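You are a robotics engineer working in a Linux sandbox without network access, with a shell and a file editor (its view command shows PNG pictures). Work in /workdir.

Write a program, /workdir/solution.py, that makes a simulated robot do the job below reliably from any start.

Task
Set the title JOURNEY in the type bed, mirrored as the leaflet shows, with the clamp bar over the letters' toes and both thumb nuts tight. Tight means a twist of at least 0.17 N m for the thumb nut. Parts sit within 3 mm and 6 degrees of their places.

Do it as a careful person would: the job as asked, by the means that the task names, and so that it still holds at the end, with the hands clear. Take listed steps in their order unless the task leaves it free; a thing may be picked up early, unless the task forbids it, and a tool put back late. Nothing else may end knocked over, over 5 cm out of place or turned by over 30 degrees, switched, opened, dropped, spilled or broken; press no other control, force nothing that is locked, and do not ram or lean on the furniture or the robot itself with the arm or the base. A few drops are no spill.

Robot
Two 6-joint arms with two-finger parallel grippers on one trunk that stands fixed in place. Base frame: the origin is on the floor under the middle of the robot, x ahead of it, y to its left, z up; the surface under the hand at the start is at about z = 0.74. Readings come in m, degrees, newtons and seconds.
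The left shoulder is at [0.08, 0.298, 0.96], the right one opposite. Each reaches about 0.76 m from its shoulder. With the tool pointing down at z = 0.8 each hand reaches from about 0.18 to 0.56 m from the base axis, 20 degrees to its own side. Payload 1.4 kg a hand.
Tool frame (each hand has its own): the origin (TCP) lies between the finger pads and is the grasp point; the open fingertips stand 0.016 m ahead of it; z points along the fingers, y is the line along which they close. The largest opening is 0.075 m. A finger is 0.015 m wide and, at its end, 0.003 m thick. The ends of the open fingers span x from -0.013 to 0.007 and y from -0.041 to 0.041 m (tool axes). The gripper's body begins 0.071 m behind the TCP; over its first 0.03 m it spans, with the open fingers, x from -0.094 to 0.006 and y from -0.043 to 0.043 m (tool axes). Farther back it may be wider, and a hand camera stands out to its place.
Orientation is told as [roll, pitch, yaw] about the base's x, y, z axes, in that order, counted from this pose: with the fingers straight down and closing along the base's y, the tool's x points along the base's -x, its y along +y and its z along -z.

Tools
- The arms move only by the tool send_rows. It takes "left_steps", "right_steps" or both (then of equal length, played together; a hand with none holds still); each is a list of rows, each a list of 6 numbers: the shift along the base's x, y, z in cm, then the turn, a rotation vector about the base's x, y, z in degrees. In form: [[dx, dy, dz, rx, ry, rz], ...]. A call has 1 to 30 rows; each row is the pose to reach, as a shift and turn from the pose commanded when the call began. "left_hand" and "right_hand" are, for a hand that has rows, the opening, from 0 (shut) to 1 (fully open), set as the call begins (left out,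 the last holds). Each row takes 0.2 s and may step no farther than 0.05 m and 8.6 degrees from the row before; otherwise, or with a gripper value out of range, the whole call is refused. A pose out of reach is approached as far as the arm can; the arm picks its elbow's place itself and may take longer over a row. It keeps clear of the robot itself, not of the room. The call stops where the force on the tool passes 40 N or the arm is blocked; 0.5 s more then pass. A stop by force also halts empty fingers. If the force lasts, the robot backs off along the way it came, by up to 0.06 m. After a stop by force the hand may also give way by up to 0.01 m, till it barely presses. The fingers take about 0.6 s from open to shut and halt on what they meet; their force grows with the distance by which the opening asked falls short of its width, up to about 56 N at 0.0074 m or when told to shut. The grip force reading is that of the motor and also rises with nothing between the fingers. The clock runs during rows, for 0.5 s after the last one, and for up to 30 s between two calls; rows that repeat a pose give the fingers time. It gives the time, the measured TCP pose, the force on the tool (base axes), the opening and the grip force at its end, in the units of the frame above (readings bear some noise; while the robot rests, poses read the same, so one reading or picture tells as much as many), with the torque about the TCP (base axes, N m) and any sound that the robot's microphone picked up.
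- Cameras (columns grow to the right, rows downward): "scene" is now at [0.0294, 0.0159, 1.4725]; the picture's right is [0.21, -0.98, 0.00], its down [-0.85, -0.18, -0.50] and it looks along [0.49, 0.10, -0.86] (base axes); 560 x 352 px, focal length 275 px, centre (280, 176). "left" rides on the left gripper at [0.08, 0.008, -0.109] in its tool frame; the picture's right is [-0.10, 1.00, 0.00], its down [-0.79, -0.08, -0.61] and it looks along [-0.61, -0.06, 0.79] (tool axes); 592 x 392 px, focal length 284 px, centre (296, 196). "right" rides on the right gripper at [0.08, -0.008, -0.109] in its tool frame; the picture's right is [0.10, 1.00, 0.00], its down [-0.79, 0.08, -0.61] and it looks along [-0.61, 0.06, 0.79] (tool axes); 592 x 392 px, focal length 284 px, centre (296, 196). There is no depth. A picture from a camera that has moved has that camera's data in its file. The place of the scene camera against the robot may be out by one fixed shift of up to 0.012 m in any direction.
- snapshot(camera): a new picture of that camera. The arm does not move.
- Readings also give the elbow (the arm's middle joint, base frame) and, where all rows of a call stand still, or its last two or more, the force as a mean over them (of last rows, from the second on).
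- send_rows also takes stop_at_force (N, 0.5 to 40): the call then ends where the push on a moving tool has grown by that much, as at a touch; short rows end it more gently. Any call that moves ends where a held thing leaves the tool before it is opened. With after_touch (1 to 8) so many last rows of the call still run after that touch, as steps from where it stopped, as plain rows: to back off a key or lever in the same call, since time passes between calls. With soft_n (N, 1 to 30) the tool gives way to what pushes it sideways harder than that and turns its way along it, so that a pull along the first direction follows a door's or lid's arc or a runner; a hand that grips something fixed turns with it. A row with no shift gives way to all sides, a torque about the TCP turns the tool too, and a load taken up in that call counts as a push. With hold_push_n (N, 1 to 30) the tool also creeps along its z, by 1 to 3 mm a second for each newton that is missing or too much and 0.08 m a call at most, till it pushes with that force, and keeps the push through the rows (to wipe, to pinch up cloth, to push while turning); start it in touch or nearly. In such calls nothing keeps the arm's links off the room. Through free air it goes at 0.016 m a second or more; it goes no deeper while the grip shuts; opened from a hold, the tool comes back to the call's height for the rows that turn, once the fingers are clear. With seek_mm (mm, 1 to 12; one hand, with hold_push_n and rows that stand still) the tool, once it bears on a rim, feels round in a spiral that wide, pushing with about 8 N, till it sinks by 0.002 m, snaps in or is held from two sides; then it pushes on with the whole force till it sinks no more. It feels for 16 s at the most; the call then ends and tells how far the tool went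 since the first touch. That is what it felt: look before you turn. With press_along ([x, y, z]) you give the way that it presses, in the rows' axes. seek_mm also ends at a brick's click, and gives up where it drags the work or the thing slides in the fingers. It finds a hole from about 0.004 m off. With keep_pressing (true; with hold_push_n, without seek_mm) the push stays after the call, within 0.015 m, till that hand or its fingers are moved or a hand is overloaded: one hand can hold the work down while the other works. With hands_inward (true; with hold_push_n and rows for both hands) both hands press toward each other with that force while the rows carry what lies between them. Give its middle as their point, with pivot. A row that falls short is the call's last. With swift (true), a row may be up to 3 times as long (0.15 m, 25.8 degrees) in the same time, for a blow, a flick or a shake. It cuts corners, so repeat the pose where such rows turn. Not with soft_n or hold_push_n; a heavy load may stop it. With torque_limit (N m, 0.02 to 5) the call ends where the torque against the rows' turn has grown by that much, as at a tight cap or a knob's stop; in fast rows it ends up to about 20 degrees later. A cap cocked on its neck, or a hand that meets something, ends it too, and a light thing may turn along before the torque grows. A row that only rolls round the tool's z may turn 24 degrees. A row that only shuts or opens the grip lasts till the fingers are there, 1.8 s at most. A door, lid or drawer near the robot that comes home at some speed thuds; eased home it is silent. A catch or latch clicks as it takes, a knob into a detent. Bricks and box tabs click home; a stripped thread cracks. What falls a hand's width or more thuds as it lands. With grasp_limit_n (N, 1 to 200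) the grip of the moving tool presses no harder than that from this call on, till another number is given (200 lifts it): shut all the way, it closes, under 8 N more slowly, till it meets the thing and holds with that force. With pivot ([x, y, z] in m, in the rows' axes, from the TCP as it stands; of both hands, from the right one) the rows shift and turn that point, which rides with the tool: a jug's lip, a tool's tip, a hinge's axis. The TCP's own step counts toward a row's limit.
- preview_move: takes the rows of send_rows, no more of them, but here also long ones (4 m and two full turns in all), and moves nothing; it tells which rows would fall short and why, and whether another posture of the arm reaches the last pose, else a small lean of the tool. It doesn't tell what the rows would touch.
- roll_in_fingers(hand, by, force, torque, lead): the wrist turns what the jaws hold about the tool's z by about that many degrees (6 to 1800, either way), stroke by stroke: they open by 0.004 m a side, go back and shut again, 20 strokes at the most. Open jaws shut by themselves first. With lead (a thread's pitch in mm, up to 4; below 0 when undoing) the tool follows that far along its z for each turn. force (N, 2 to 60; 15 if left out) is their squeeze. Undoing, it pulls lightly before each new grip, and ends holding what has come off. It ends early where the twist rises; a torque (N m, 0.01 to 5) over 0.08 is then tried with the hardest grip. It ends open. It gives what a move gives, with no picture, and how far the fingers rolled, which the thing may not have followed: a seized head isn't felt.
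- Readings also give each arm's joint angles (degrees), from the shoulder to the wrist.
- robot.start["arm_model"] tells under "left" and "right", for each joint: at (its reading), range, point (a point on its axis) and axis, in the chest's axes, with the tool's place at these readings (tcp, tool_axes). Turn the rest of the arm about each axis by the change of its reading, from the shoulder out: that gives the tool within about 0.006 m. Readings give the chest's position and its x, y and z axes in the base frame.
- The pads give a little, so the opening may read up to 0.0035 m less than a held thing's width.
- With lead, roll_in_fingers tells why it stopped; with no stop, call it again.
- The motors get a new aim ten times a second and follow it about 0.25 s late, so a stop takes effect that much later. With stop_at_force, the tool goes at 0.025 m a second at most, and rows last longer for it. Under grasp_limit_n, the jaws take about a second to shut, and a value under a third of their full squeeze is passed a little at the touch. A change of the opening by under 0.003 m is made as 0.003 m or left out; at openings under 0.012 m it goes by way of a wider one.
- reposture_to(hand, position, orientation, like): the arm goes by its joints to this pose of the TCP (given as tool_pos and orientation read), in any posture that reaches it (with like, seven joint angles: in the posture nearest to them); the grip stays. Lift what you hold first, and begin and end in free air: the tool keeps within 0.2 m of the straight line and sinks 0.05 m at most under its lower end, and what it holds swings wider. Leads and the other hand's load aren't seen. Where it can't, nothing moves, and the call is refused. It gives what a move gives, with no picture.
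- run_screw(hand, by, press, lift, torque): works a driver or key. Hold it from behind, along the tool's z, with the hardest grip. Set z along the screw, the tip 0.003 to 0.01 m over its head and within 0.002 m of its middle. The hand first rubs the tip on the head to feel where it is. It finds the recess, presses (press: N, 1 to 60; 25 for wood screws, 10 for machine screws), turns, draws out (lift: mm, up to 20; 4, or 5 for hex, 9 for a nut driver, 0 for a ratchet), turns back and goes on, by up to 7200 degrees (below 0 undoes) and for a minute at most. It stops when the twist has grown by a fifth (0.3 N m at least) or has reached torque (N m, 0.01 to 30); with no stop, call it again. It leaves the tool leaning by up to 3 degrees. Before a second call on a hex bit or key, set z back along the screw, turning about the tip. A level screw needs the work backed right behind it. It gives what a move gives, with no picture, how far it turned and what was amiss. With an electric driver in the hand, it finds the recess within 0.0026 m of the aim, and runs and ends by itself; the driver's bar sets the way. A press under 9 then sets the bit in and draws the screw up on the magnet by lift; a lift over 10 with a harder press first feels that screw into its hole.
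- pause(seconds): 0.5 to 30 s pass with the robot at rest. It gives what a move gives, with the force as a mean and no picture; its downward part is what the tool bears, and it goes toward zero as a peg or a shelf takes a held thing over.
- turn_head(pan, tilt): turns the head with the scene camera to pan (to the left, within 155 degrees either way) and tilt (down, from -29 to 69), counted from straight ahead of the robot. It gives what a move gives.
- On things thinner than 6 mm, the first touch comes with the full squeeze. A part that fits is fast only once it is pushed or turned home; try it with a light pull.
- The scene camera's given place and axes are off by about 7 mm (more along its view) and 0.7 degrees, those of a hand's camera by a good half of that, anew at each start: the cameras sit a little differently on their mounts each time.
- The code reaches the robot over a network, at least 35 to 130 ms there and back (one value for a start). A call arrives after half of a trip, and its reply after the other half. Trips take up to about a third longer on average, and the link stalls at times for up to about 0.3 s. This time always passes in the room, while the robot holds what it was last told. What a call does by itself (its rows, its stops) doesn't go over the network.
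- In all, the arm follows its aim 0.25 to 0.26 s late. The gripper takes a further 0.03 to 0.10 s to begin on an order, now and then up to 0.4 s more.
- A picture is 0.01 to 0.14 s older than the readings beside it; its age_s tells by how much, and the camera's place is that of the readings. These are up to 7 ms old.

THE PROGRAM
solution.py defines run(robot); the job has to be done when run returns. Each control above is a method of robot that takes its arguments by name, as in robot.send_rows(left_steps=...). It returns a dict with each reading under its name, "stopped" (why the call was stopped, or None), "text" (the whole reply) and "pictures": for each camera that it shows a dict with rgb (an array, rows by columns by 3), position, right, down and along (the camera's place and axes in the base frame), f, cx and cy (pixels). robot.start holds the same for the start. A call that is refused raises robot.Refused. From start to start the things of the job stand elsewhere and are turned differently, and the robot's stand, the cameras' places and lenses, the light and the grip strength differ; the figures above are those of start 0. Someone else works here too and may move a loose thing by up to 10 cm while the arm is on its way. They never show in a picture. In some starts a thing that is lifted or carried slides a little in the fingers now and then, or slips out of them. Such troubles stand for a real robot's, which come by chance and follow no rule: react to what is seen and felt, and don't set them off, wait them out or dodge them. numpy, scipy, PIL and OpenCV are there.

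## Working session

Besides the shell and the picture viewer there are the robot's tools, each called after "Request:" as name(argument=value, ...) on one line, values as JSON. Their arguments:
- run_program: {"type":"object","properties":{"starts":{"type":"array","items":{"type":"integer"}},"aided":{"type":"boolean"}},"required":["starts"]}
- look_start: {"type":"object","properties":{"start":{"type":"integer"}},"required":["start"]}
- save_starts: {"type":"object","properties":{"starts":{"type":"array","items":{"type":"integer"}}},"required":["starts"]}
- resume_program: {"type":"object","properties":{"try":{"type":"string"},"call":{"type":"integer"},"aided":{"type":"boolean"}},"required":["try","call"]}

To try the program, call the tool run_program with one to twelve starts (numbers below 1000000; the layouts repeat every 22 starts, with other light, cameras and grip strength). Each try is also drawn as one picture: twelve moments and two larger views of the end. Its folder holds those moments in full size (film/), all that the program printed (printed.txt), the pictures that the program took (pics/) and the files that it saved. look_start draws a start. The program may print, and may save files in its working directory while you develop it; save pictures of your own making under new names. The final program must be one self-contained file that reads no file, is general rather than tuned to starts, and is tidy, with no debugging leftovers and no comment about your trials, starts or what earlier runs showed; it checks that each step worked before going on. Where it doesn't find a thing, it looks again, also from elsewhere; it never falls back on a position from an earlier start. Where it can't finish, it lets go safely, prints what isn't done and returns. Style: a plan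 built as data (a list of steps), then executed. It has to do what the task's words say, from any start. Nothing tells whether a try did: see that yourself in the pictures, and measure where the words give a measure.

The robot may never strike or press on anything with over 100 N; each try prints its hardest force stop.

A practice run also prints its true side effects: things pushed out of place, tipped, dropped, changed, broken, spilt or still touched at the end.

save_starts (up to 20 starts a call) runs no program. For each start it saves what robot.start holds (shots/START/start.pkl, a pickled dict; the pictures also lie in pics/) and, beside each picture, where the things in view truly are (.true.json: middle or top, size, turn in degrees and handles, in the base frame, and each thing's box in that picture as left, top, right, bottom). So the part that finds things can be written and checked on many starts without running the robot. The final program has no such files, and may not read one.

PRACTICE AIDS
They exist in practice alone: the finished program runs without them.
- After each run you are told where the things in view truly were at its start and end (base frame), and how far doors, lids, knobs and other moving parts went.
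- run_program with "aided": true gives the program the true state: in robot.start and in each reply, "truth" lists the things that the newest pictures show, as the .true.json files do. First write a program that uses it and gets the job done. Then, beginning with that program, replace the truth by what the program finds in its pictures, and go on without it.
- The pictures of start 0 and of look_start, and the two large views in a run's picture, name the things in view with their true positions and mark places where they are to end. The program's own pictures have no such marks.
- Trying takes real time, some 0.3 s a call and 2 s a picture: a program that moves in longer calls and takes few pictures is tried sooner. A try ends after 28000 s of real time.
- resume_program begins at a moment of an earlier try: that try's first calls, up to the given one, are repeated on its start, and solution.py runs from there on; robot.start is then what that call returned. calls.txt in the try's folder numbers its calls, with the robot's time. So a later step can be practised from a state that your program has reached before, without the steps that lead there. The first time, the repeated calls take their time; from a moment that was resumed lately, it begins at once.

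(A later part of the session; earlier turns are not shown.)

```bash
cd /workdir && wc -l src/*.py && cat src/a_geometry.py src/b_shapes.py
```

```text
  157 src/a_geometry.py
  314 src/b_shapes.py
  166 src/c_vision.py
  199 src/d_arm.py
   43 src/e_calibration.py
   66 src/f_overview.py
  169 src/g_finding.py
  206 src/h_bench.py
   77 src/i_grips.py
  129 src/j_handling.py
  359 src/k_steps.py
 1885 total
"""Sets the title JOURNEY in the type bed, lays the clamp bar over the toes and tightens both thumb nuts.

Lengths are in mm, angles in degrees, poses are 4 x 4 matrices in the base frame. Things are found by fitting
edge models of them to the pictures; the job itself is the list PLAN at the end of the file.
"""
import collections
import copy
import functools
import itertools
import math
import typing

import cv2
import numpy as np
from scipy import ndimage, optimize, spatial
from scipy.spatial.transform import Rotation

TITLE = "JOURNEY"
TIGHT = 0.17                    # N m
TABLE = 740.0
TRAVEL_HEIGHT = TABLE + 58      # nothing on the hand or in it travels lower than this
SIDES = {"left": 1, "right": -1}


class Trouble(Exception):
    """An attempt at a step went wrong; the step may be tried again."""


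# ---------------------------------------------------------------- poses

def move(x=0.0, y=0.0, z=0.0):
    return np.array([[1.0, 0, 0, x], [0, 1, 0, y], [0, 0, 1, z], [0, 0, 0, 1]])


def rx(angle):
    c, s = math.cos(math.radians(angle)), math.sin(math.radians(angle))
    return np.array([[1, 0, 0, 0], [0, c, -s, 0], [0, s, c, 0], [0, 0, 0, 1]])


def ry(angle):
    c, s = math.cos(math.radians(angle)), math.sin(math.radians(angle))
    return np.array([[c, 0, s, 0], [0, 1, 0, 0], [-s, 0, c, 0], [0, 0, 0, 1]])


def rz(angle):
    c, s = math.cos(math.radians(angle)), math.sin(math.radians(angle))
    return np.array([[c, -s, 0, 0], [s, c, 0, 0], [0, 0, 1, 0], [0, 0, 0, 1]])


def pose(rotation, place=(0, 0, 0)):
    result = move(*place)
    result[:3, :3] = rotation[:3, :3]
    return result


def inv(frame):
    return pose(frame[:3, :3].T, -frame[:3, 3] @ frame[:3, :3])


def at(frame, points):
    return np.asarray(points, float) @ frame[:3, :3].T + frame[:3, 3]


def at_each(frames, points):
    return points @ frames[..., :3, :3].swapaxes(-1, -2) + frames[..., None, :3, 3]


def nudge(frame, change):
    """Turns a pose about its own origin by change[:3] and shifts it by change[3:], both in base axes."""
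    return pose(cv2.Rodrigues(np.radians(change[:3]))[0] @ frame[:3, :3], frame[:3, 3] + change[3:])


def apart(a, b):
    """The change that nudges b into a."""
    return np.r_[Rotation.from_matrix(a[:3, :3] @ b[:3, :3].T).as_rotvec(degrees=True), a[:3, 3] - b[:3, 3]]


def between(a, b, step):
    """Poses along the straight way from a to b, each no more than a row's turn and this step from the last."""
    change = apart(b, a)
    count = max(1, math.ceil(max(length(change[:3]) / 8, length(change[3:]) / step)))
    return [nudge(a, change * (i + 1) / count) for i in range(count)]


def length(vectors):
    return np.linalg.norm(vectors, axis=-1)


def unit(vectors):
    vectors = np.asarray(vectors, float)
    return vectors / np.maximum(length(vectors), 1e-12)[..., None]


def angle_between(a, b):
    return np.degrees(np.arccos(np.clip(unit(a) @ unit(b), -1, 1)))


def tilt(frame):
    return math.degrees(math.acos(max(-1.0, min(1.0, frame[2, 2]))))


def heading(frame):
    return math.degrees(math.atan2(frame[1, 0], frame[0, 0]))


def level(frame, height):
    """The same pose, lying flat at this height."""
    return move(*frame[:2, 3], height) @ rz(heading(frame))


def lean(toward, angle):
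    return rz(toward) @ ry(angle) @ rz(-toward)


def belief(degrees, millimetres):
    """The information matrix of a pose that is known this well."""
    return np.diag(np.r_[np.broadcast_to(degrees, 3), np.broadcast_to(millimetres, 3)] ** -2.0)


def disc(radius, step, heights=(0,)):
    ticks = np.arange(-(radius // step), radius // step + 1) * step
    points = np.stack(np.meshgrid(ticks, ticks, heights, indexing="ij"), -1).reshape(-1, 3)
    return points[length(points[:, :2]) <= radius * 1.05]


# ---------------------------------------------------------------- the arms' joints

DOWN = np.diag([-1.0, 1, -1, 1])
JOINT_LOW = np.array([-145.0, -85, 28, -86, 5, -116])       # a little inside the joints' ranges
JOINT_HIGH = np.array([170.0, 115, 152, 86, 175, 116])


def forward(side, q):
    s = SIDES[side]
    return (move(60, 300 * s, 960) @ rz(-s * q[0]) @ move(20) @ ry(q[1]) @ move(z=264) @ ry(q[2] - 90)
            @ move(245, 0, 60) @ ry(q[3] - 90) @ move(z=-74) @ rx(s * (q[4] - 90)) @ rz(s * q[5])
            @ move(-44, 0, -166.3) @ DOWN)


def inverse(side, tools):
    """Joint angles for one tool pose or many; beyond the reach the elbow comes out straighter than it can be."""
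    s = SIDES[side]
    x, y, z = np.moveaxis(tools[..., :3, :] @ (-44, 0, -166.3, 1) - (60, 300 * s, 960), -1, 0)
    azimuth = np.arctan2(y, x)
    hand = np.moveaxis(tools @ DOWN, (-2, -1), (0, 1))
    ahead = np.cos(azimuth) * hand[0] + np.sin(azimuth) * hand[1]
    across = np.cos(azimuth) * hand[1] - np.sin(azimuth) * hand[0]
    pitch = np.arctan2(ahead[2], hand[2, 2])
    out, up = np.hypot(x, y) - 20 + 74 * np.sin(pitch), z + 74 * np.cos(pitch)
    upper, fore = 264.0, math.hypot(245, 60)
    bend = np.arccos(np.clip((out ** 2 + up ** 2 - upper ** 2 - fore ** 2) / (2 * upper * fore), -1, 1))
    shoulder = np.arctan2(out, up) - np.arctan2(fore * np.sin(bend), upper + fore * np.cos(bend))
    elbow = bend + math.atan2(60, 245)
    return np.degrees(np.stack([-s * azimuth, shoulder, elbow, pitch + np.pi - shoulder - elbow,
                                np.pi / 2 - s * np.arcsin(np.clip(across[2], -1, 1)),
                                s * np.arctan2(across[0], across[1])], -1))

# ---------------------------------------------------------------- models of the things

class Shape:
    """Edge points for the cameras, and boxes and upright cylinders that hide edges and keep the hand off."""

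    def __init__(self, step):
        self.step = step
        self.points, self.tangents, self.outward, self.corners = (np.zeros((0, 3)) for _ in range(4))
        self.boxes, self.cylinders = [], []
        self.glyph = None

    def middle(self):
        return (self.corners.min(0) + self.corners.max(0)) / 2

    def radius(self):
        return length(self.corners - self.middle).max()

    def edge(self, points, tangents, outward):
        self.points = np.r_[self.points, points]
        self.tangents = np.r_[self.tangents, np.broadcast_to(unit(tangents), points.shape)]
        self.outward = np.r_[self.outward, np.broadcast_to(unit(outward), points.shape)]

    def line(self, a, b, outward):
        span = np.subtract(b, a)
        count = max(2, round(length(span) / self.step))
        self.edge(a + np.outer((np.arange(count) + 0.5) / count, span), span, outward)

    def ring(self, middle, radius, up, out=1):
        turns = np.linspace(0, 2 * np.pi, max(12, round(2 * np.pi * radius / min(self.step, 2.5))), endpoint=False)
        rays = np.c_[np.cos(turns), np.sin(turns), 0 * turns]
        self.edge(middle + radius * rays, np.cross((0, 0, 1), rays), rays * out + (0, 0, up))

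    def prism(self, outline, axis, low, high, foot=-1):
        """The edges of an anticlockwise outline drawn out along an axis; foot=1 if it stands on another part."""
        def place(point, along):
            return np.roll([along, *point], axis)
        outline = np.array(outline, float)
        spans = np.roll(outline, -1, 0) - outline
        normals = unit(np.c_[spans[:, 1], -spans[:, 0]])
        for point, span, normal, before in zip(outline, spans, normals, np.roll(normals, 1, 0)):
            self.line(place(point, high), place(point + span, high), place(normal, 1))
            self.line(place(point, low), place(point + span, low), place(normal, foot))
            self.line(place(point, low), place(point, high), place(normal + before, 0))

    def box(self, low, high):
        self.boxes.append(np.sort([low, high], 0).astype(float))
        self.corners = np.r_[self.corners, list(itertools.product(*zip(low, high)))]

    def slab(self, x, y, z, foot=-1):
        self.prism([(x[0], y[0]), (x[1], y[0]), (x[1], y[1]), (x[0], y[1])], 2, *z, foot)
        self.box(*zip(x, y, z))

    def cylinder(self, x, y, radius, low, high):
        self.cylinders.append((x, y, radius, low, high))
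        turns = np.linspace(0, 2 * np.pi, 16, endpoint=False)
        self.corners = np.r_[self.corners, [(x + radius * np.cos(t), y + radius * np.sin(t), z)
                                            for t in turns for z in (low, high)]]

    def distance(self, points):
        """How far points lie outside the solid; below zero inside it."""
        gaps = [np.abs(points - box.mean(0)) - (box[1] - box[0]) / 2 for box in self.boxes]
        gaps += [np.stack([length(points[..., :2] - (x, y)) - radius,
                           np.abs(points[..., 2] - (low + high) / 2) - (high - low) / 2], -1)
                 for x, y, radius, low, high in self.cylinders]
        return np.min([length(np.maximum(gap, 0)) + np.minimum(gap.max(-1), 0) for gap in gaps], 0)

    def hides(self, points, eye):
        sight = eye - points
        sight[np.abs(sight) < 1e-9] = 1e-9
        hidden = np.zeros(len(points), bool)
        for box in self.boxes:
            ends = (box[:, None] - points) / sight
            hidden |= np.maximum(ends.min(0).max(1), 0) < ends.max(0).min(1)
        for x, y, radius, low, high in self.cylinders:
            off = points[:, :2] - (x, y)
            a, b = (sight[:, :2] ** 2).sum(1), (off * sight[:, :2]).sum(1)
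            root = np.sqrt(np.maximum(b * b - a * ((off ** 2).sum(1) - radius ** 2), 0))
            ends = (np.array([[low], [high]]) - points[:, 2]) / sight[:, 2]
            enters = np.maximum(np.maximum((-b - root) / a, ends.min(0)), 0)
            hidden |= enters < np.minimum((root - b) / a, ends.max(0))
        return hidden

    def shows_glyph(self, eye):
        return self.glyph is not None and unit(eye - (0, 0, FACE))[2] > 0.3

    def seen_from(self, eye):
        """The edge points that show from there, the cylinders' outlines among them, and their tangents."""
        parts = [(self.points, self.tangents, self.outward)]
        for x, y, radius, low, high in self.cylinders:
            heights = np.linspace(low, high, 2 + round((high - low) / 2))[1:-1]
            spread = math.acos(min(1.0, radius / max(length(eye[:2] - (x, y)), 1e-6)))
            for turn in math.atan2(eye[1] - y, eye[0] - x) + np.array([-spread, spread]):
                out = np.tile((math.cos(turn), math.sin(turn), 0), (len(heights), 1))
                parts.append((radius * out + (x, y, 0) + np.outer(heights, (0, 0, 1)), out * 0 + (0, 0, 1), out))
        points, tangents, outward = map(np.vstack, zip(*parts))
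        shown = ~self.hides(points + 0.05 * outward, eye)
        if self.shows_glyph(eye):
            return np.r_[points[shown], self.glyph.points], np.r_[tangents[shown], self.glyph.tangents]
        return points[shown], tangents[shown]


def arc(x, y, a, b, start, end, count=9):
    turns = np.radians(np.linspace(start, end, count))
    return list(zip(x + a * np.cos(turns), y + b * np.sin(turns)))


# A letter's frame: origin under the middle of its body, y from toe to head, the mirrored glyph on top.
BODY, FACE, HALF_DEPTH, TOE, TOE_HEIGHT, STROKE = 20.5, 23.0, 13.0, 6.0, 4.6, 1.72
WIDTHS = dict(J=16, O=22, U=20, R=20, N=22, E=18, Y=24, A=24, S=18)
STROKES = dict(
    J=[[(1, 1)] + arc(0, -0.37, 1, 0.63, 0, -169)],
    O=[arc(0, 0, 1, 1, 0, 360, 21)],
    U=[[(-1, 1)] + arc(0, -0.35, 1, 0.65, 180, 360) + [(1, 1)]],
    R=[[(-1, -1), (-1, 1)] + arc(0.02, 0.455, 0.84, 0.545, 90, -90) + [(-1, -0.09)], [(-0.08, -0.09), (1, -1)]],
    N=[[(-1, -1), (-1, 1), (1, -1), (1, 1)]],
    E=[[(1, 1), (-1, 1), (-1, -1), (1, -1)], [(-1, 0), (0.5, 0)]],
    Y=[[(-1, 1), (0, -0.1), (1, 1)], [(0, -0.1), (0, -1)]],
    A=[[(-1, -1), (0, 1), (1, -1)], [(-0.7, -0.4), (0.7, -0.4)]],
    S=[arc(0, 0.5, 1, 0.5, 23, 270) + arc(0, -0.5, 1, 0.5, 90, -159)[1:]])


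class Glyph:
    """The outline of a letter's mirrored strokes, and a grid over its face that tells where the ink is."""

    def __init__(self, name):
        half = WIDTHS[name] / 2
        lines = [np.array(stroke) * (3.27 - half, 9.63) for stroke in STROKES[name]]
        self.segments = [pair for line in lines for pair in zip(line, line[1:])]
        rim = []
        for a, b in self.segments:
            along, count = unit(b - a), max(1, round(length(b - a) / 1.8))
            across = np.array([-along[1], along[0]])
            rim += [(a + (b - a) * (i + 0.5) / count + k * STROKE * across, along)
                    for i in range(count) for k in (-1, 1)]
            rim += [(a - STROKE * along, across), (b + STROKE * along, across)]
        points, tangents = map(np.array, zip(*rim))
        outer = self.off_stroke(points) > -0.15
        self.points, self.tangents = np.insert(points[outer], 2, FACE, 1), np.insert(tangents[outer], 2, 0, 1)
        self.grid = np.array(list(itertools.product(np.arange(1 - half, half), np.arange(-12, 13), [FACE])))
        self.ink = self.inked(self.grid[:, :2])

    def off_stroke(self, points):
        return np.min([length(points - a - np.clip((points - a) @ (b - a) / length(b - a) ** 2, 0, 1)[:, None]
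                              * (b - a)) for a, b in self.segments], 0) - STROKE

    def inked(self, points):
        return np.clip(0.5 - self.off_stroke(points), 0, 1)


def letter_shape(width, name=None):
    shape, tip = Shape(2), -HALF_DEPTH - TOE
    shape.prism([(tip, 0), (HALF_DEPTH, 0), (HALF_DEPTH, BODY), (-HALF_DEPTH, BODY), (-HALF_DEPTH, TOE_HEIGHT),
                 (tip, TOE_HEIGHT)], 0, -width / 2, width / 2)
    shape.box((-width / 2, -HALF_DEPTH, 0), (width / 2, HALF_DEPTH, BODY))
    shape.box((-width / 2, tip, 0), (width / 2, -HALF_DEPTH, TOE_HEIGHT))
    shape.corners = np.r_[shape.corners, [(x * (width / 2 - 2), y * 11, FACE) for x in (-1, 1) for y in (-1, 1)]]
    shape.glyph = Glyph(name) if name else None
    return shape


# The bed's frame: origin on the table under its middle, x toward the first letter, y toward the rear fence.
FEET, FLOOR, LEDGE_TOP, FENCE_TOP, STUD_TOP = 2.1, 12.0, 17.0, 21.9, 36.0
POCKET_END, REAR, REAR_BACK, STUD_X, STUD_Y = 73.0, 28.1, 35.85, 101.3, -14.27
BAR_THICKNESS, KNOB_RADIUS, KNOB_TOP = 7.7, 7.8, 28.9
NUT_RADIUS, HUB_RADIUS, HUB_HEIGHT, NUT_HEIGHT = 12.5, 6.6, 6.0, 18.0
BOARD_THICKNESS = 8.0


def bed_shape():
    shape, inner, outer = Shape(4), POCKET_END, 79.7
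    shape.slab((-117, 117), (-42, 42), (FEET, FLOOR))
    shape.slab((-115.3, 115.3), (-29.1, -5.6), (FLOOR, LEDGE_TOP), 1)
    shape.prism([(-outer, 3.1), (-inner, 3.1), (-inner, REAR), (inner, REAR), (inner, 3.1), (outer, 3.1),
                 (outer, REAR_BACK), (-outer, REAR_BACK)], 2, FLOOR, FENCE_TOP, 1)
    shape.box((-outer, REAR, FLOOR), (outer, REAR_BACK, FENCE_TOP))
    for k in (-1, 1):
        shape.box((k * inner, 3.1, FLOOR), (k * outer, REAR, FENCE_TOP))
        shape.cylinder(k * STUD_X, STUD_Y, 3, LEDGE_TOP, STUD_TOP - 1)
        shape.ring((k * STUD_X, STUD_Y, LEDGE_TOP), 3, 1)
    return shape


def bar_shape():
    shape = Shape(4)
    shape.slab((-113, 113), (-13.7, 13.7), (0, BAR_THICKNESS))
    shape.cylinder(0, 0, KNOB_RADIUS, BAR_THICKNESS, KNOB_TOP)
    for height in (BAR_THICKNESS, KNOB_TOP):
        shape.ring((0, 0, height), KNOB_RADIUS, 1)
    for k in (-1, 1):
        shape.ring((k * STUD_X, 0, BAR_THICKNESS), 3.5, 1, -1)
    return shape


def nut_shape():
    shape = Shape(2)
    for radius, low, high in ((NUT_RADIUS, HUB_HEIGHT, NUT_HEIGHT), (HUB_RADIUS, 0, HUB_HEIGHT)):
        shape.cylinder(0, 0, radius, low, high)
        shape.ring((0, 0, low), radius, -1)
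        shape.ring((0, 0, high), radius, 1)
    shape.ring((0, 0, NUT_HEIGHT), 3.05, 1, -1)
    shape.ring((0, 0, 0), 3.05, -1, -1)
    return shape


def board_shape(long, wide):
    shape = Shape(6)
    shape.slab((-long / 2, long / 2), (-wide / 2, wide / 2), (0, BOARD_THICKNESS))
    return shape


BOARDS = {"letter board": (190, 200), "clamp board": (245, 130)}
UNREAD = {f"letter {width} wide": width for width in sorted(set(WIDTHS.values()))}
SHAPES = {"bed": bed_shape(), "bar": bar_shape(), "nut": nut_shape(),
          **{name: board_shape(*size) for name, size in BOARDS.items()},
          **{name: letter_shape(width, name) for name, width in WIDTHS.items()},
          **{name: letter_shape(width) for name, width in UNREAD.items()}}
LETTERS = {**WIDTHS, **UNREAD}

# The ways in which things can lie on a flat top, upright first.
RESTS = {"nut": [rx(0), ry(90), ry(48), ry(180)], "bar": [rx(0), rx(103), rx(-103)],
         **dict.fromkeys(LETTERS, [rx(0), ry(90), ry(-90), rx(-90), rx(110), rx(180)])}


class Thing:
    def __init__(self, name, frame, score=0.0, evidence=0.0):
        self.name, self.pose, self.score, self.evidence = name, frame, score, evidence

    @property
    def shape(self):
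        return SHAPES[self.name]

    @property
    def middle(self):
        return at(self.pose, self.shape.middle)

    def distance(self, points):
        return self.shape.distance(at(inv(self.pose), points))

    def alike_poses(self):
        """All the poses in which the thing would look the same."""
        return [self.pose @ rz(spin) for spin in range(0, 360, {"nut": 10, "bar": 180}.get(self.name, 360))]

    def hides(self, points, eye):
        return self.shape.hides(at(inv(self.pose), points + 2 * unit(eye - points)), at(inv(self.pose), eye))


def floor_at(points, flat_things):
    """The height of the table, or of the flat things on it, under these points."""
    heights = np.full(np.shape(points)[:-1], TABLE)
    for thing in flat_things:
        local = at(inv(thing.pose), points)[..., :2]
        for low, high in thing.shape.boxes:
            over = ((local > low[:2]) & (local < high[:2])).all(-1)
            heights = np.where(over, np.maximum(heights, thing.pose[2, 3] + high[2]), heights)
    return heights


def resting(shape, rotation, place, height):
    """The pose of a shape so turned, with its middle over a place and its lowest point at a height."""
    middle = at(pose(rotation), shape.middle)
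    return pose(rotation, (*(place[:2] - middle[:2]), height - at(pose(rotation), shape.corners)[:, 2].min()))


# ---------------------------------------------------------------- the hand, in its tool frame

TIP, FULL_GAP = 16.0, 75.0
MOUNTS = {"left": move(80.3, 7.6, -109) @ rz(95.61) @ rx(-37.755),
          "right": move(80, -7.9, -109.6) @ rz(84.42) @ rx(-37.755)}


def finger_section(z):
    """A finger's back and front edge along x, and its thickness, at this place along the tool."""
    return (-7 - 0.82 * (TIP - z), np.interp(z, (-12, TIP), (7.3, 6)),
            np.interp(z, (-57, -40, -12, TIP), (25, 18.1, 6.8, 2.75)))


def finger_corners(gap, sign, heights):
    return [(x, sign * (gap / 2 + y), z) for z in heights for back, front, thick in [finger_section(z)]
            for x, y in ((back, 0), (front, 0), (front, thick), (back, min(thick, 5)))]


def fingers_shape():
    """The edges of the fully open fingers that their own camera sees."""
    shape = Shape(2.5)
    for k in (-1, 1):
        inner = k * FULL_GAP / 2
        fronts = [(front, inner + k * thick, z) for z in (TIP, -12, -40) for _, front, thick in [finger_section(z)]]
        pad = [(6, inner, TIP), (-7, inner, TIP), (finger_section(-20)[0], inner + k, -20)]
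        for a, b in itertools.chain(zip(fronts, fronts[1:]), zip(pad, pad[1:]), [(fronts[0], pad[0])]):
            shape.line(a, b, (0, 0, 1))
    return shape


def shut_hand():
    """Points all over the shut fingers, the gripper's body, the wrist and the camera, and the side they open to."""
    points = []
    for z in (16, 13, 10, 7, 4, 0, -6, -14, -24, -36, -50):
        back, front, thick = finger_section(z)
        points += [(x, k * y, z, k) for k in (-1, 1) for y in (0, thick)
                   for x in np.linspace(back, front, 4 if z == TIP or z < 4 else 2)]
    points += [(x, y, -52, np.sign(y) * (abs(y) > 20)) for x in (-96, -72, -48, -20, 7) for y in (-27, -18, 0, 18, 27)]
    points += [(x, y, z, 0) for x, z in ((-96, -100), (-85, -170), (-5, -170)) for y in (-45, 0, 45)]
    points += [(x, y, z, 0) for x, z in ((97, -96), (111, -114), (80, -140)) for y in (-29, -10, 10, 29)]
    return np.array(points, float)[:, :3], np.outer(np.array(points)[:, 3], (0, 0.5, 0))


HAND, HAND_OPENING = shut_hand()


def hand_points(tools, gaps=FULL_GAP):
    return at_each(tools, HAND + np.asarray(gaps)[..., None, None] * HAND_OPENING)
```

```bash
cd /workdir && cat src/d_arm.py
```

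```text
# ---------------------------------------------------------------- an arm

GRIP_FORCE = 25
OPENING = 11.0          # how much wider than a thing the fingers open
STANDOFF = 45.0         # from this far back the hand's camera has a thing in full view
GAZE = np.array([-math.sin(math.radians(20)), 0, math.cos(math.radians(20))])   # a ray well clear of the fingers


def squeeze(room, ample):
    """What it costs to have only so much room: nothing where it is ample, inf where there is none."""
    return np.where(room > 0, 3.5 * np.maximum(0, 1 - room / ample) ** 2, np.inf)


def ahead_of_body(points):
    """How far a hand's points are ahead of the robot's base, over which the hand's camera can pass."""
    over = np.maximum(points[..., 2] - 820, 0) * np.where(HAND[:, 0] > 50, 2, 0.5)
    return (points[..., 0] + over).min(-1) - 178


class Arm:
    """Takes and gives true poses; read and aim are what the motors read and were last told."""

    def __init__(self, robot, side):
        self.robot, self.side = robot, side
        self.zero = np.zeros(6)
        self.mount, self.mount_score = MOUNTS[side], 0.6
        self.load = None
        self.take(robot.start)
        self.aim = self.read

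    def take(self, reply):
        turn = Rotation.from_euler("xyz", reply[f"{self.side}_orientation"], degrees=True).as_matrix()
        self.read = pose(turn, 1000 * np.array(reply[f"{self.side}_tool_pos"])) @ DOWN
        self.gap = 1000 * reply[f"{self.side}_finger_gap"]
        self.reply = reply

    def true(self, read):
        return forward(self.side, inverse(self.side, read) + self.zero)

    def told(self, tool):
        return forward(self.side, inverse(self.side, tool) - self.zero)

    @property
    def tool(self):
        return self.true(self.read)

    def slack(self, tools):
        """By how many degrees the tightest joint is inside its range at these poses."""
        joints = inverse(self.side, tools) - self.zero
        return np.minimum(joints - JOINT_LOW, JOINT_HIGH - joints).min(-1)

    def strain(self, tools):
        """What it costs to work at these poses: little near the vertical with room to spare, inf out of reach."""
        slack = np.minimum(self.slack(tools), self.slack(move(z=45) @ tools))
        return squeeze(slack, 20) + np.where(tools[..., 2, 2] < -0.55, 3 * (1 + tools[..., 2, 2]), np.inf)

    def outward(self, place):
        return math.degrees(math.atan2(place[1] - 300 * SIDES[self.side], place[0] - 60))

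    def rows(self, aims):
        return {f"{self.side}_steps": [[*change[3:] / 10, *change[:3]]
                                       for change in (apart(aim, self.aim) for aim in aims)]}

    def send(self, aims, gap=None, give=28, **options):
        """Plays the aims as rows; the hand may end as far as give from the last. False if a torque limit ends them."""
        if gap is not None:
            options[f"{self.side}_hand"] = min(1.0, gap / FULL_GAP)
        while aims:
            count = 30 if all(length(apart(aim, self.aim)[:3]) < 90 for aim in aims[:30]) else 15
            part, aims = aims[:count], aims[count:]
            self.take(self.robot.send_rows(**self.rows(part), **options))
            self.aim, stop = part[-1], self.reply["stopped"]
            if stop or f"{self.side} hand out of reach" in self.reply["text"]:
                self.aim = self.read
                if stop and "torque grew" in stop:
                    return False
                raise Trouble(f"the {self.side} arm was held up ({stop or 'out of reach'})")
            if length(apart(self.read, self.aim)[3:]) > give:
                raise Trouble(f"the {self.side} arm fell short")
        return True

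    def follow(self, tools, step=40, **options):
        aims = [self.aim]
        for tool in tools:
            aims += between(aims[-1], self.told(tool), step)
        return self.send(aims[1:] + aims[-1:], **options)

    def raised(self, tool, ahead=-np.inf):
        """The same pose, moved up and ahead as far as the hand and its load need to travel."""
        heights = hand_points(tool)[:, 2]
        if self.load:
            heights = np.r_[heights, at(tool @ self.load.pose, self.load.shape.corners)[:, 2]]
        tool = move(z=max(0, TRAVEL_HEIGHT - heights.min())) @ tool
        return move(max(0, ahead - ahead_of_body(hand_points(tool)))) @ tool

    def travel(self, goal, **options):
        """Goes by the joints, over everything on the table and clear of the robot's body."""
        ends = [self.raised(tool) for tool in (self.true(self.aim), goal)]
        joints = [inverse(self.side, tool) for tool in ends]
        fronts = [min(25, ahead_of_body(hand_points(tool))) for tool in ends]
        trial = [forward(self.side, q) for q in np.linspace(*joints, 9)]
        steps = np.array([apart(a, b) for a, b in zip(trial, trial[1:])])
        count = 2 + int(max(8 * length(steps[:, :3]).max() / 7.5, 8 * length(steps[:, 3:]).max() / 37,
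                            np.abs(joints[1] - joints[0])[:3].max() / 6))
        way = [self.raised(forward(self.side, q), front)
               for q, front in zip(np.linspace(*joints, count), np.linspace(*fronts, count))]
        self.follow(way[:1] + way, **options)
        if length(apart(self.read, self.aim)[3:]) > 12:
            self.aim = self.read
        if length(apart(self.told(goal), self.aim)[3:]) > 1:
            self.follow([goal], 15)

    def shift(self, change, step=6, **options):
        aims = between(self.aim, nudge(self.aim, change), step)
        self.send(aims + aims[-1:], **options)

    def reach(self, goal, within=1.0, tries=5, step=6):
        """Goes straight to a pose nearby, aiming past it by as much as the soft joints lag."""
        for _ in range(tries):
            miss = apart(self.told(goal), self.read)
            if length(miss[3:] * (1, 1, 0.7)) < within and length(miss[:3]) < within:
                return
            self.shift(miss * (1 if length(miss[3:]) > 5 else 0.7), step)

    def ease(self, press=0.0):
        """Aims the hand at where it is, or just below, so that it won't spring away when it lets go."""
        self.send(between(self.aim, move(z=-press) @ self.read, 15), give=np.inf)

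    def drag(self, shift):
        """Slides what the fingers hold over the table, easing it up a little; stops short where it sticks."""
        start, way = self.read, unit(shift)
        for _ in range(8 + int(length(shift) / 10)):
            done = (self.read - start)[:3, 3] @ way
            change = 0.8 * apart(move(*way * min(done + 20, length(shift) + 3) + (0, 0, 2)) @ start, self.read)
            aim = nudge(self.aim, change)
            if (done > length(shift) - 5 or length(apart(aim, self.read)[3:]) > 90
                    or self.slack(self.true(aim)) < 0 or ahead_of_body(hand_points(aim, self.gap)) < 0):
                break
            self.shift(change, give=np.inf)
        self.ease(2)
        return (self.read - start)[:3, 3]

    def rest(self):
        self.take(self.robot.pause(seconds=0.5))

    def shut(self, width, force=GRIP_FORCE):
        self.send([self.aim] * 3, gap=0, grasp_limit_n=force)
        if not width - 4.5 < self.gap < width + 3.5:
            raise Trouble(f"the {self.side} fingers shut to {self.gap:.0f} mm on something {width:.0f} mm wide")

    def loosen(self):
        self.load = None
        self.send([self.aim] * 3, gap=self.gap + OPENING)

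    def back_off(self):
        self.follow([self.tool @ move(z=-STANDOFF)], 15)

    def let_go(self):
        self.loosen()
        self.back_off()

    def twist(self, angle):
        """Turns the hand a little about its fingers' length; gives the torque against that turn, in N m."""
        self.send([self.aim @ rz(angle)] * 3)
        return -self.read[:3, 2] @ self.reply[f"{self.side}_torque"]

    def view(self):
        """A picture from the hand's camera, with the gripper masked out."""
        tool = self.tool
        view = View(self.robot.snapshot(camera=self.side)["pictures"][self.side], tool @ self.mount)
        for sign, heights in itertools.product((-1, 1), ((TIP, -12), (-12, -57))):
            view.cover(at(tool, finger_corners(self.gap, sign, heights)))
        view.cover(at(tool, list(itertools.product((-90, 7), (-62, 62), (-58, -72)))))
        return view

    def place_camera(self, picture):
        """Learns from the fully open fingers in a picture where the camera sits on the hand."""
        view, fingers = View(picture, MOUNTS[self.side]), fingers_shape()
        guess, _ = view.scan(fingers, move(), disc(12, 1.5, np.arange(-16.5, 17, 1.5)), 60)
        fit = view.fit(fingers, guess, belief(0.25, 5), expected=move())
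        if fit.score > self.mount_score:
            self.mount, self.mount_score = inv(fit.pose) @ MOUNTS[self.side], fit.score

    def viewpoints(self, target, distance):
        """Poses in reach from which the camera has the target at this distance, above the fingers."""
        back = move(*-self.mount[:3, 3] - distance * GAZE)
        tools = [move(*target) @ lean(self.outward(target), -away) @ rz(turn) @ DOWN @ ry(nod) @ back
                 for away in (0, 15, 30, -15) for nod in (0, 20) for turn in range(0, 360, 20)]
        tools = np.array(tools)
        points = hand_points(tools)
        clear = (points[..., 2].min(1) > TRAVEL_HEIGHT) & (ahead_of_body(points) > 20)
        return tools[clear & (self.slack(tools) > 5)]

    def park(self):
        sign = SIDES[self.side]
        spot = move(220, 530 * sign, 950) @ rz(50 * sign) @ DOWN
        if length(apart(self.read, spot)[3:]) > 60:
            self.travel(self.true(spot))
```

```bash
cd /workdir && cat src/h_bench.py src/i_grips.py
```

```text
# ---------------------------------------------------------------- what is known about the table

DOUBTFUL = 0.55


def arm_for(name):
    return "left" if name in LETTERS else "right"


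def same_place(a, b):
    return min(a.distance(b.middle), b.distance(a.middle)) < 2


class Bench:
    """The robot's arms and the things on the table, kept up to date from the pictures."""

    def __init__(self, robot):
        self.robot = robot
        self.arms = {side: Arm(robot, side) for side in SIDES}
        self.overview, self.scene_error = None, move()
        self.bed, self.bed_home, self.boards = None, None, []
        self.loose = []         # things lying about
        self.parts = {}         # what has been set on the bed, in the bed's frame
        self.lost = []          # places from which things have gone

    @property
    def flat(self):
        return [self.bed] + self.boards

    @property
    def mounted(self):
        return [Thing(part.name, self.bed.pose @ part.pose) for part in self.parts.values()]

    def use(self, side):
        """One arm, with the other out of its way."""
        for arm in self.arms.values():
            if arm.side != side:
                arm.park()
        return self.arms.get(side)

    def scene_picture(self):
        self.use(None)
        self.robot.turn_head(pan=0, tilt=54)
        return self.robot.snapshot(camera="scene")["pictures"]["scene"]

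    def clearance(self, points, without=None):
        """For each set of points: how near it comes to the table or anything on it."""
        nearest = points[..., 2] - TABLE
        low = nearest < 50
        for thing in self.flat + self.mounted + [thing for thing in self.loose if thing is not without]:
            near = low & (np.abs(points[..., :2] - thing.middle[:2]).max(-1) < thing.shape.radius + 25)
            nearest[near] = np.minimum(nearest[near], thing.distance(points[near]))
        return nearest.min(-1)

    def crowding(self, points):
        """What it costs to come this near to the leaflet and the box, which lean or end lower down."""
        room = self.overview.room_at(points) + 0.3 * (points[..., 2] - TABLE)
        return np.maximum(0, 20 - room.min(-1)) / 6

    def strain(self, arm, tools, gaps, without=None):
        """What it costs to have the hand at these poses, among the things; inf where it can't be."""
        costs = arm.strain(tools)
        gaps, open_to_choice = np.broadcast_to(gaps, costs.shape), np.argwhere(np.isfinite(costs))
        for batch in np.array_split(open_to_choice, 1 + len(open_to_choice) // 2000):
            batch = tuple(batch.T)
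            points = hand_points(tools[batch], gaps[batch])
            costs[batch] += (squeeze(self.clearance(points, without) - 1, 5) + squeeze(ahead_of_body(points), 15)
                             + self.crowding(points))
        return costs

    def free_place(self, arm, thing):
        """A place on the bare table with room to turn this thing over."""
        places = np.array(list(itertools.product(range(260, 480, 12), range(-60, 500, 12), [TABLE + 4])))
        places[:, 1] *= SIDES[arm.side]
        room = np.min([other.distance(places) for other in self.flat + self.loose if other is not thing]
                      + [self.overview.room_at(places)], 0)
        handy = length(places - (340, 170 * SIDES[arm.side], TABLE))
        return places[(np.minimum(room, 40 + thing.shape.radius) - 0.15 * handy).argmax()]

    def see_boards(self, view):
        for board in self.boards:
            if view.shows(view.edges_of(board.shape, board.pose)[0]).mean() > 0.2:
                guesses = [board.pose @ rz(turn + quarter) for turn in (-2, 0, 2) for quarter in (0, 90)]
                fit = view.search(board.shape, guesses, disc(24, 2), belief((0.5, 0.5, 1.5), (6, 6, 2)), 3)[0]
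                if fit.score > 0.45 and fit.evidence > 0.8 * board.evidence:
                    board.pose, board.evidence = level(fit.pose, TABLE), fit.evidence

    def see_bed(self, view, arm, turns=range(-12, 13, 3)):
        """Brings the bed's pose up to date; it is looked for where it was, and all round in case it has been moved."""
        def best(around, turns, shifts, reaches):
            screens = [Thing(part.name, around @ part.pose) for part in self.parts.values()]
            screens += [Thing(arm.load.name, arm.tool @ arm.load.pose)] if arm.load else []
            guesses = [level(around, around[2, 3]) @ rz(turn) for turn in turns]
            trust = belief((0.15, 0.15, 2), (5, 5, 1))
            return view.behind(screens).search(self.bed.shape, guesses, shifts, trust, 3, reaches)[0]

        rough = [best(level(self.bed.pose, TABLE), *extent, (4, 3, 2, 2))
                 for extent in (((-2, 0, 2), disc(9, 3)), (turns, disc(120, 3)))]
        fit = ranked(best(fit.pose, (0,), disc(2, 1), (2, 1.5, 1, 1)) for fit in rough)[0]
        if fit.score > BED_SEEN:
            self.bed.pose = fit.pose
        return fit.score > BED_SEEN

    def views_of_bed(self, arm, spot, distance):
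        """Pictures of a spot on the bed, from one viewpoint after another; the bed's pose follows them."""
        been = []
        for _ in range(4):
            tools = self.viewpoints(arm, [at(self.bed.pose, spot)], distance)
            crosswise = np.abs(tools[:, :3, 1] @ self.bed.pose[:3, 0]) - tools[:, 2, 2]
            been.append(tools[(crosswise - sum(length(tools[:, :3, 3] - tool[:3, 3]) < 50 for tool in been)).argmax()])
            arm.travel(been[-1])
            view = arm.view()
            if self.see_bed(view, arm) or self.see_bed(view, arm, range(0, 360, 3)):
                yield view

    def find_bed(self, arm):
        if not next(self.views_of_bed(arm, self.bed.shape.middle, 260), None):
            raise Trouble("the type bed is not to be seen")

    def see_load(self, view, arm):
        """Finds out how the held thing sits in the fingers; it can only have slid or turned along the pads."""
        tool, shape = arm.tool, arm.load.shape
        axes = np.kron(np.eye(2), tool[:3, :3])
        trust = axes @ belief((0.5, 6, 0.5), (4, 0.5, 4)) @ axes.T
        if arm.load.name not in LETTERS:
            trust = axes @ belief((0.5, 6, 3), (4, 0.5, 4)) @ axes.T
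        guesses = [tool @ ry(turn) @ arm.load.pose for turn in (0, -8, 8, -16, 16)]
        fit = view.search(shape, guesses, disc(9, 1)[:, (0, 2, 1)] @ tool[:3, :3].T, trust, 4, (3, 2, 2, 1.5, 1, 1))[0]
        if fit.score < DOUBTFUL:
            raise Trouble(f"the {arm.load.name} doesn't sit in the fingers as it should")
        arm.load.pose = inv(tool) @ fit.pose

    def look(self, arm, focus=None, thorough=False):
        """Takes a picture and brings the loose things in it up to date, the one in focus in any case."""
        view = arm.view()
        self.see_boards(view)
        finder = Finder(view, self.flat + self.mounted, self.overview, thorough)
        due = [thing for thing in self.loose if thing is focus or view.has(thing.middle, 16)]
        rivals = [finder.again(thing, self.mounted + [other for other in self.loose if other is not thing])
                  for thing in due]
        for rival in rivals:
            rival.evidence *= 1.04
        fresh = []
        for thing in ranked(rivals + finder.things(self.mounted)):
            if thing.score > DOUBTFUL and not any(same_place(thing, other) for other in fresh):
                fresh.append(thing)
        kept = []
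        for old in self.loose:
            new = [thing for thing in fresh if same_place(thing, old)]
            if not new and old in due:
                self.lost += [old.middle] if old.score > SURE else []
            elif old is not focus and all(thing.score < min(SURE, old.score) for thing in new):
                kept.append(old)
        self.loose = kept + [thing for thing in fresh if not any(same_place(thing, old) for old in kept)]
        return view

    def viewpoints(self, arm, targets, distance):
        tools = np.concatenate([arm.viewpoints(target, distance) for target in targets])
        tools = tools[self.crowding(hand_points(tools)) == 0]
        if not len(tools):
            raise Trouble(f"the {arm.side} camera can't be brought to look there")
        return tools

    def survey(self, arm, spots, enough=lambda: False, thorough=False):
        """Looks at all these spots, with as few pictures as will do."""
        while len(spots) and not enough():
            first = spots[length(spots - spots.mean(0)).argmax()]
            inward = unit(spots.mean(0) - first)
            try:
                tools = self.viewpoints(arm, [first + inward * step for step in (0, 30, 60)], 225)
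            except Trouble:
                spots = spots[length(spots - first) > 1]
                continue
            cameras = tools @ arm.mount
            sights = spots - cameras[:, None, :3, 3]
            x, y, z = np.moveaxis(sights @ cameras[:, :3, :3], -1, 0)
            seen = (np.abs(x) < 0.75 * z) & (y > -0.55 * z) & (y < -0.2 * z) & (length(sights) < 290)
            worth = (1 + len(spots) * (length(spots - first) < 1)) * unit(sights)[..., 2] ** 2
            arm.travel(tools[(seen * worth).sum(1).argmax()], gap=FULL_GAP)
            view = self.look(arm, thorough=thorough)
            spots = spots[[length(spot - first) > 1 and not view.has(spot, 24) for spot in spots]]

    def known(self, name):
        """The loose thing most surely of this name; or a letter of about its width that hasn't shown its face."""
        def fitness(thing):
            if thing.name in UNREAD and name in WIDTHS:
                return SURE + (thing.score - 1.2) / 10 - abs(UNREAD[thing.name] - WIDTHS[name]) / 200
            return thing.score * (thing.name == name)
        return max((thing for thing in self.loose if fitness(thing) > 0.62), key=fitness, default=None)

    def find(self, arm, name):
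        """Looks for a thing round the places where something went missing, then over the whole table."""
        def found():
            return self.known(name) is not None
        while self.lost and not found():
            place = self.lost.pop()
            for radius in (40, 120):
                self.survey(arm, disc(radius, 40) + (*place[:2], TABLE + 14), found, radius < 100)
        for thorough in (False, True):
            if not found():
                spots = Overview(self.scene_picture(), self.scene_error).spots
                self.survey(self.use(arm.side), spots[SIDES[arm.side] * spots[:, 1] > -160], found, thorough)
        if not found():
            raise Trouble(f"the {name} is not to be seen")
        return self.known(name)

# ---------------------------------------------------------------- choosing grips

REGRIP = 2.5        # what it costs to put a thing down and take it anew
PAD = np.array([(x, 0, z) for z in np.arange(TIP - 1, -6, -2) for back, front, _ in [finger_section(z)]
                for x in np.arange(front - 1, back, -2)])


class Grip(typing.NamedTuple):
    """Where the tool is in a thing's frame, and how wide the thing is there; the fields may be arrays of grips."""
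    tool: np.ndarray
    width: np.ndarray
    cost: np.ndarray

    def pick(self, index):
        return Grip(*(field[index] for field in self))


def pinches(shape, lines, width, leans, asides, depths, least_area):
    """The grips that close along the y axes of these frames and leave enough of the pads on the shape."""
    tools = np.array([line @ ry(angle) @ DOWN @ move(aside, 0, depth - TIP)
                      for line in lines for angle in leans for aside in asides for depth in depths])
    area = 4 * np.min([(shape.distance(at_each(tools, PAD + (0, k * (width / 2 - 0.4), 0))) < 0).sum(1)
                       for k in (-1, 1)], 0)
    tools, area = tools[area >= least_area], area[area >= least_area]
    clear = shape.distance(hand_points(tools, width + 5)).min(1)
    costs = 2 * least_area / area + np.maximum(0, 2.3 - clear)
    return Grip(tools, np.full(len(tools), float(width)), costs).pick(clear > 1.4)


@functools.cache
def grips_on(name):
    shape, all_round = SHAPES[name], range(0, 360, 10)
    if name == "bed":
        lines = [move(x, (REAR + REAR_BACK) / 2, FLOOR) @ rz(turn) for x in range(-56, 57, 14) for turn in (0, 180)]
        return pinches(shape, lines, REAR_BACK - REAR, range(-40, 41, 10), [0], (-3, -5, -7), 50)
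    if name == "bar":
        lines = [move(z=19) @ rz(turn) for turn in range(0, 360, 15)]
        return pinches(shape, lines, 2 * KNOB_RADIUS, range(-40, 41, 10), (0, 2), (3, 6), 40)
    if name == "nut":
        lines = [move(z=(HUB_HEIGHT + NUT_HEIGHT) / 2) @ rz(turn) for turn in (0, 180)]
        return pinches(shape, lines, 2 * NUT_RADIUS, all_round, (0, 2), (-1, 1, 3, 5), 36)
    middle = move(z=BODY / 2)
    kinds = ((middle, 2 * HALF_DEPTH, (-3, 0, 3, 6), (-5, -2.5, 0, 3), 70),
             (middle @ rz(90), LETTERS[name], (0, 3), (-2, 1, 4), 70),
             (middle @ rx(90), BODY, (0, 3), (-2, 1, 4), 110),
             (move(0, -TOE / 2, TOE_HEIGHT), 2 * HALF_DEPTH + TOE, (-3, 0, 3), (1, 4, 7), 50))
    return Grip(*map(np.concatenate, zip(*(pinches(shape, [line, line @ rz(180)], width, all_round, *others)
                                           for line, width, *others in kinds))))


def plan_grip(bench, arm, thing, goal_costs):
    """The pose by which to take a thing and the grip on it, and where to put it down if that grip won't do yet."""
    grips = grips_on(thing.name)

    def costs_at(frames):
        return bench.strain(arm, np.array(frames)[..., None, :, :] @ grips.tool, grips.width + OPENING, thing)

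    frames = thing.alike_poses()
    pick_costs, onward, via = costs_at(frames) + grips.cost, goal_costs, None
    if thing.name in UNREAD or (pick_costs + goal_costs).min() > goal_costs.min() + grips.cost.min() + 1.5 * REGRIP:
        place = bench.free_place(arm, thing)
        slants = [move(), rx(14), rx(-14), ry(14), ry(-14)]
        drops = np.array([[resting(thing.shape, rz(turn) @ slant @ rest, place, TABLE) for slant in slants]
                          for turn in range(0, 360, 45) for rest in RESTS[thing.name][:4]])
        drop_costs = costs_at(drops) + np.minimum(np.arange(len(slants)), 1)[:, None]
        for _ in range(3):
            via = drop_costs + (drop_costs[:, 0] + grips.cost + onward).min(1)[:, None, None] + REGRIP
            onward = np.minimum(goal_costs, via.min((0, 1)))
        if thing.name in UNREAD:
            onward = via.min((0, 1))
    spin, best = np.unravel_index((pick_costs + onward).argmin(), pick_costs.shape)
    if np.isinf(pick_costs[spin, best] + onward[best]):
        raise Trouble(f"the {arm.side} hand can't get at the {thing.name}")
    if onward[best] == goal_costs[best]:
        return frames[spin], grips.pick(best), None
    return frames[spin], grips.pick(best), drops.reshape(-1, 4, 4)[via[..., best].argmin()]
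```

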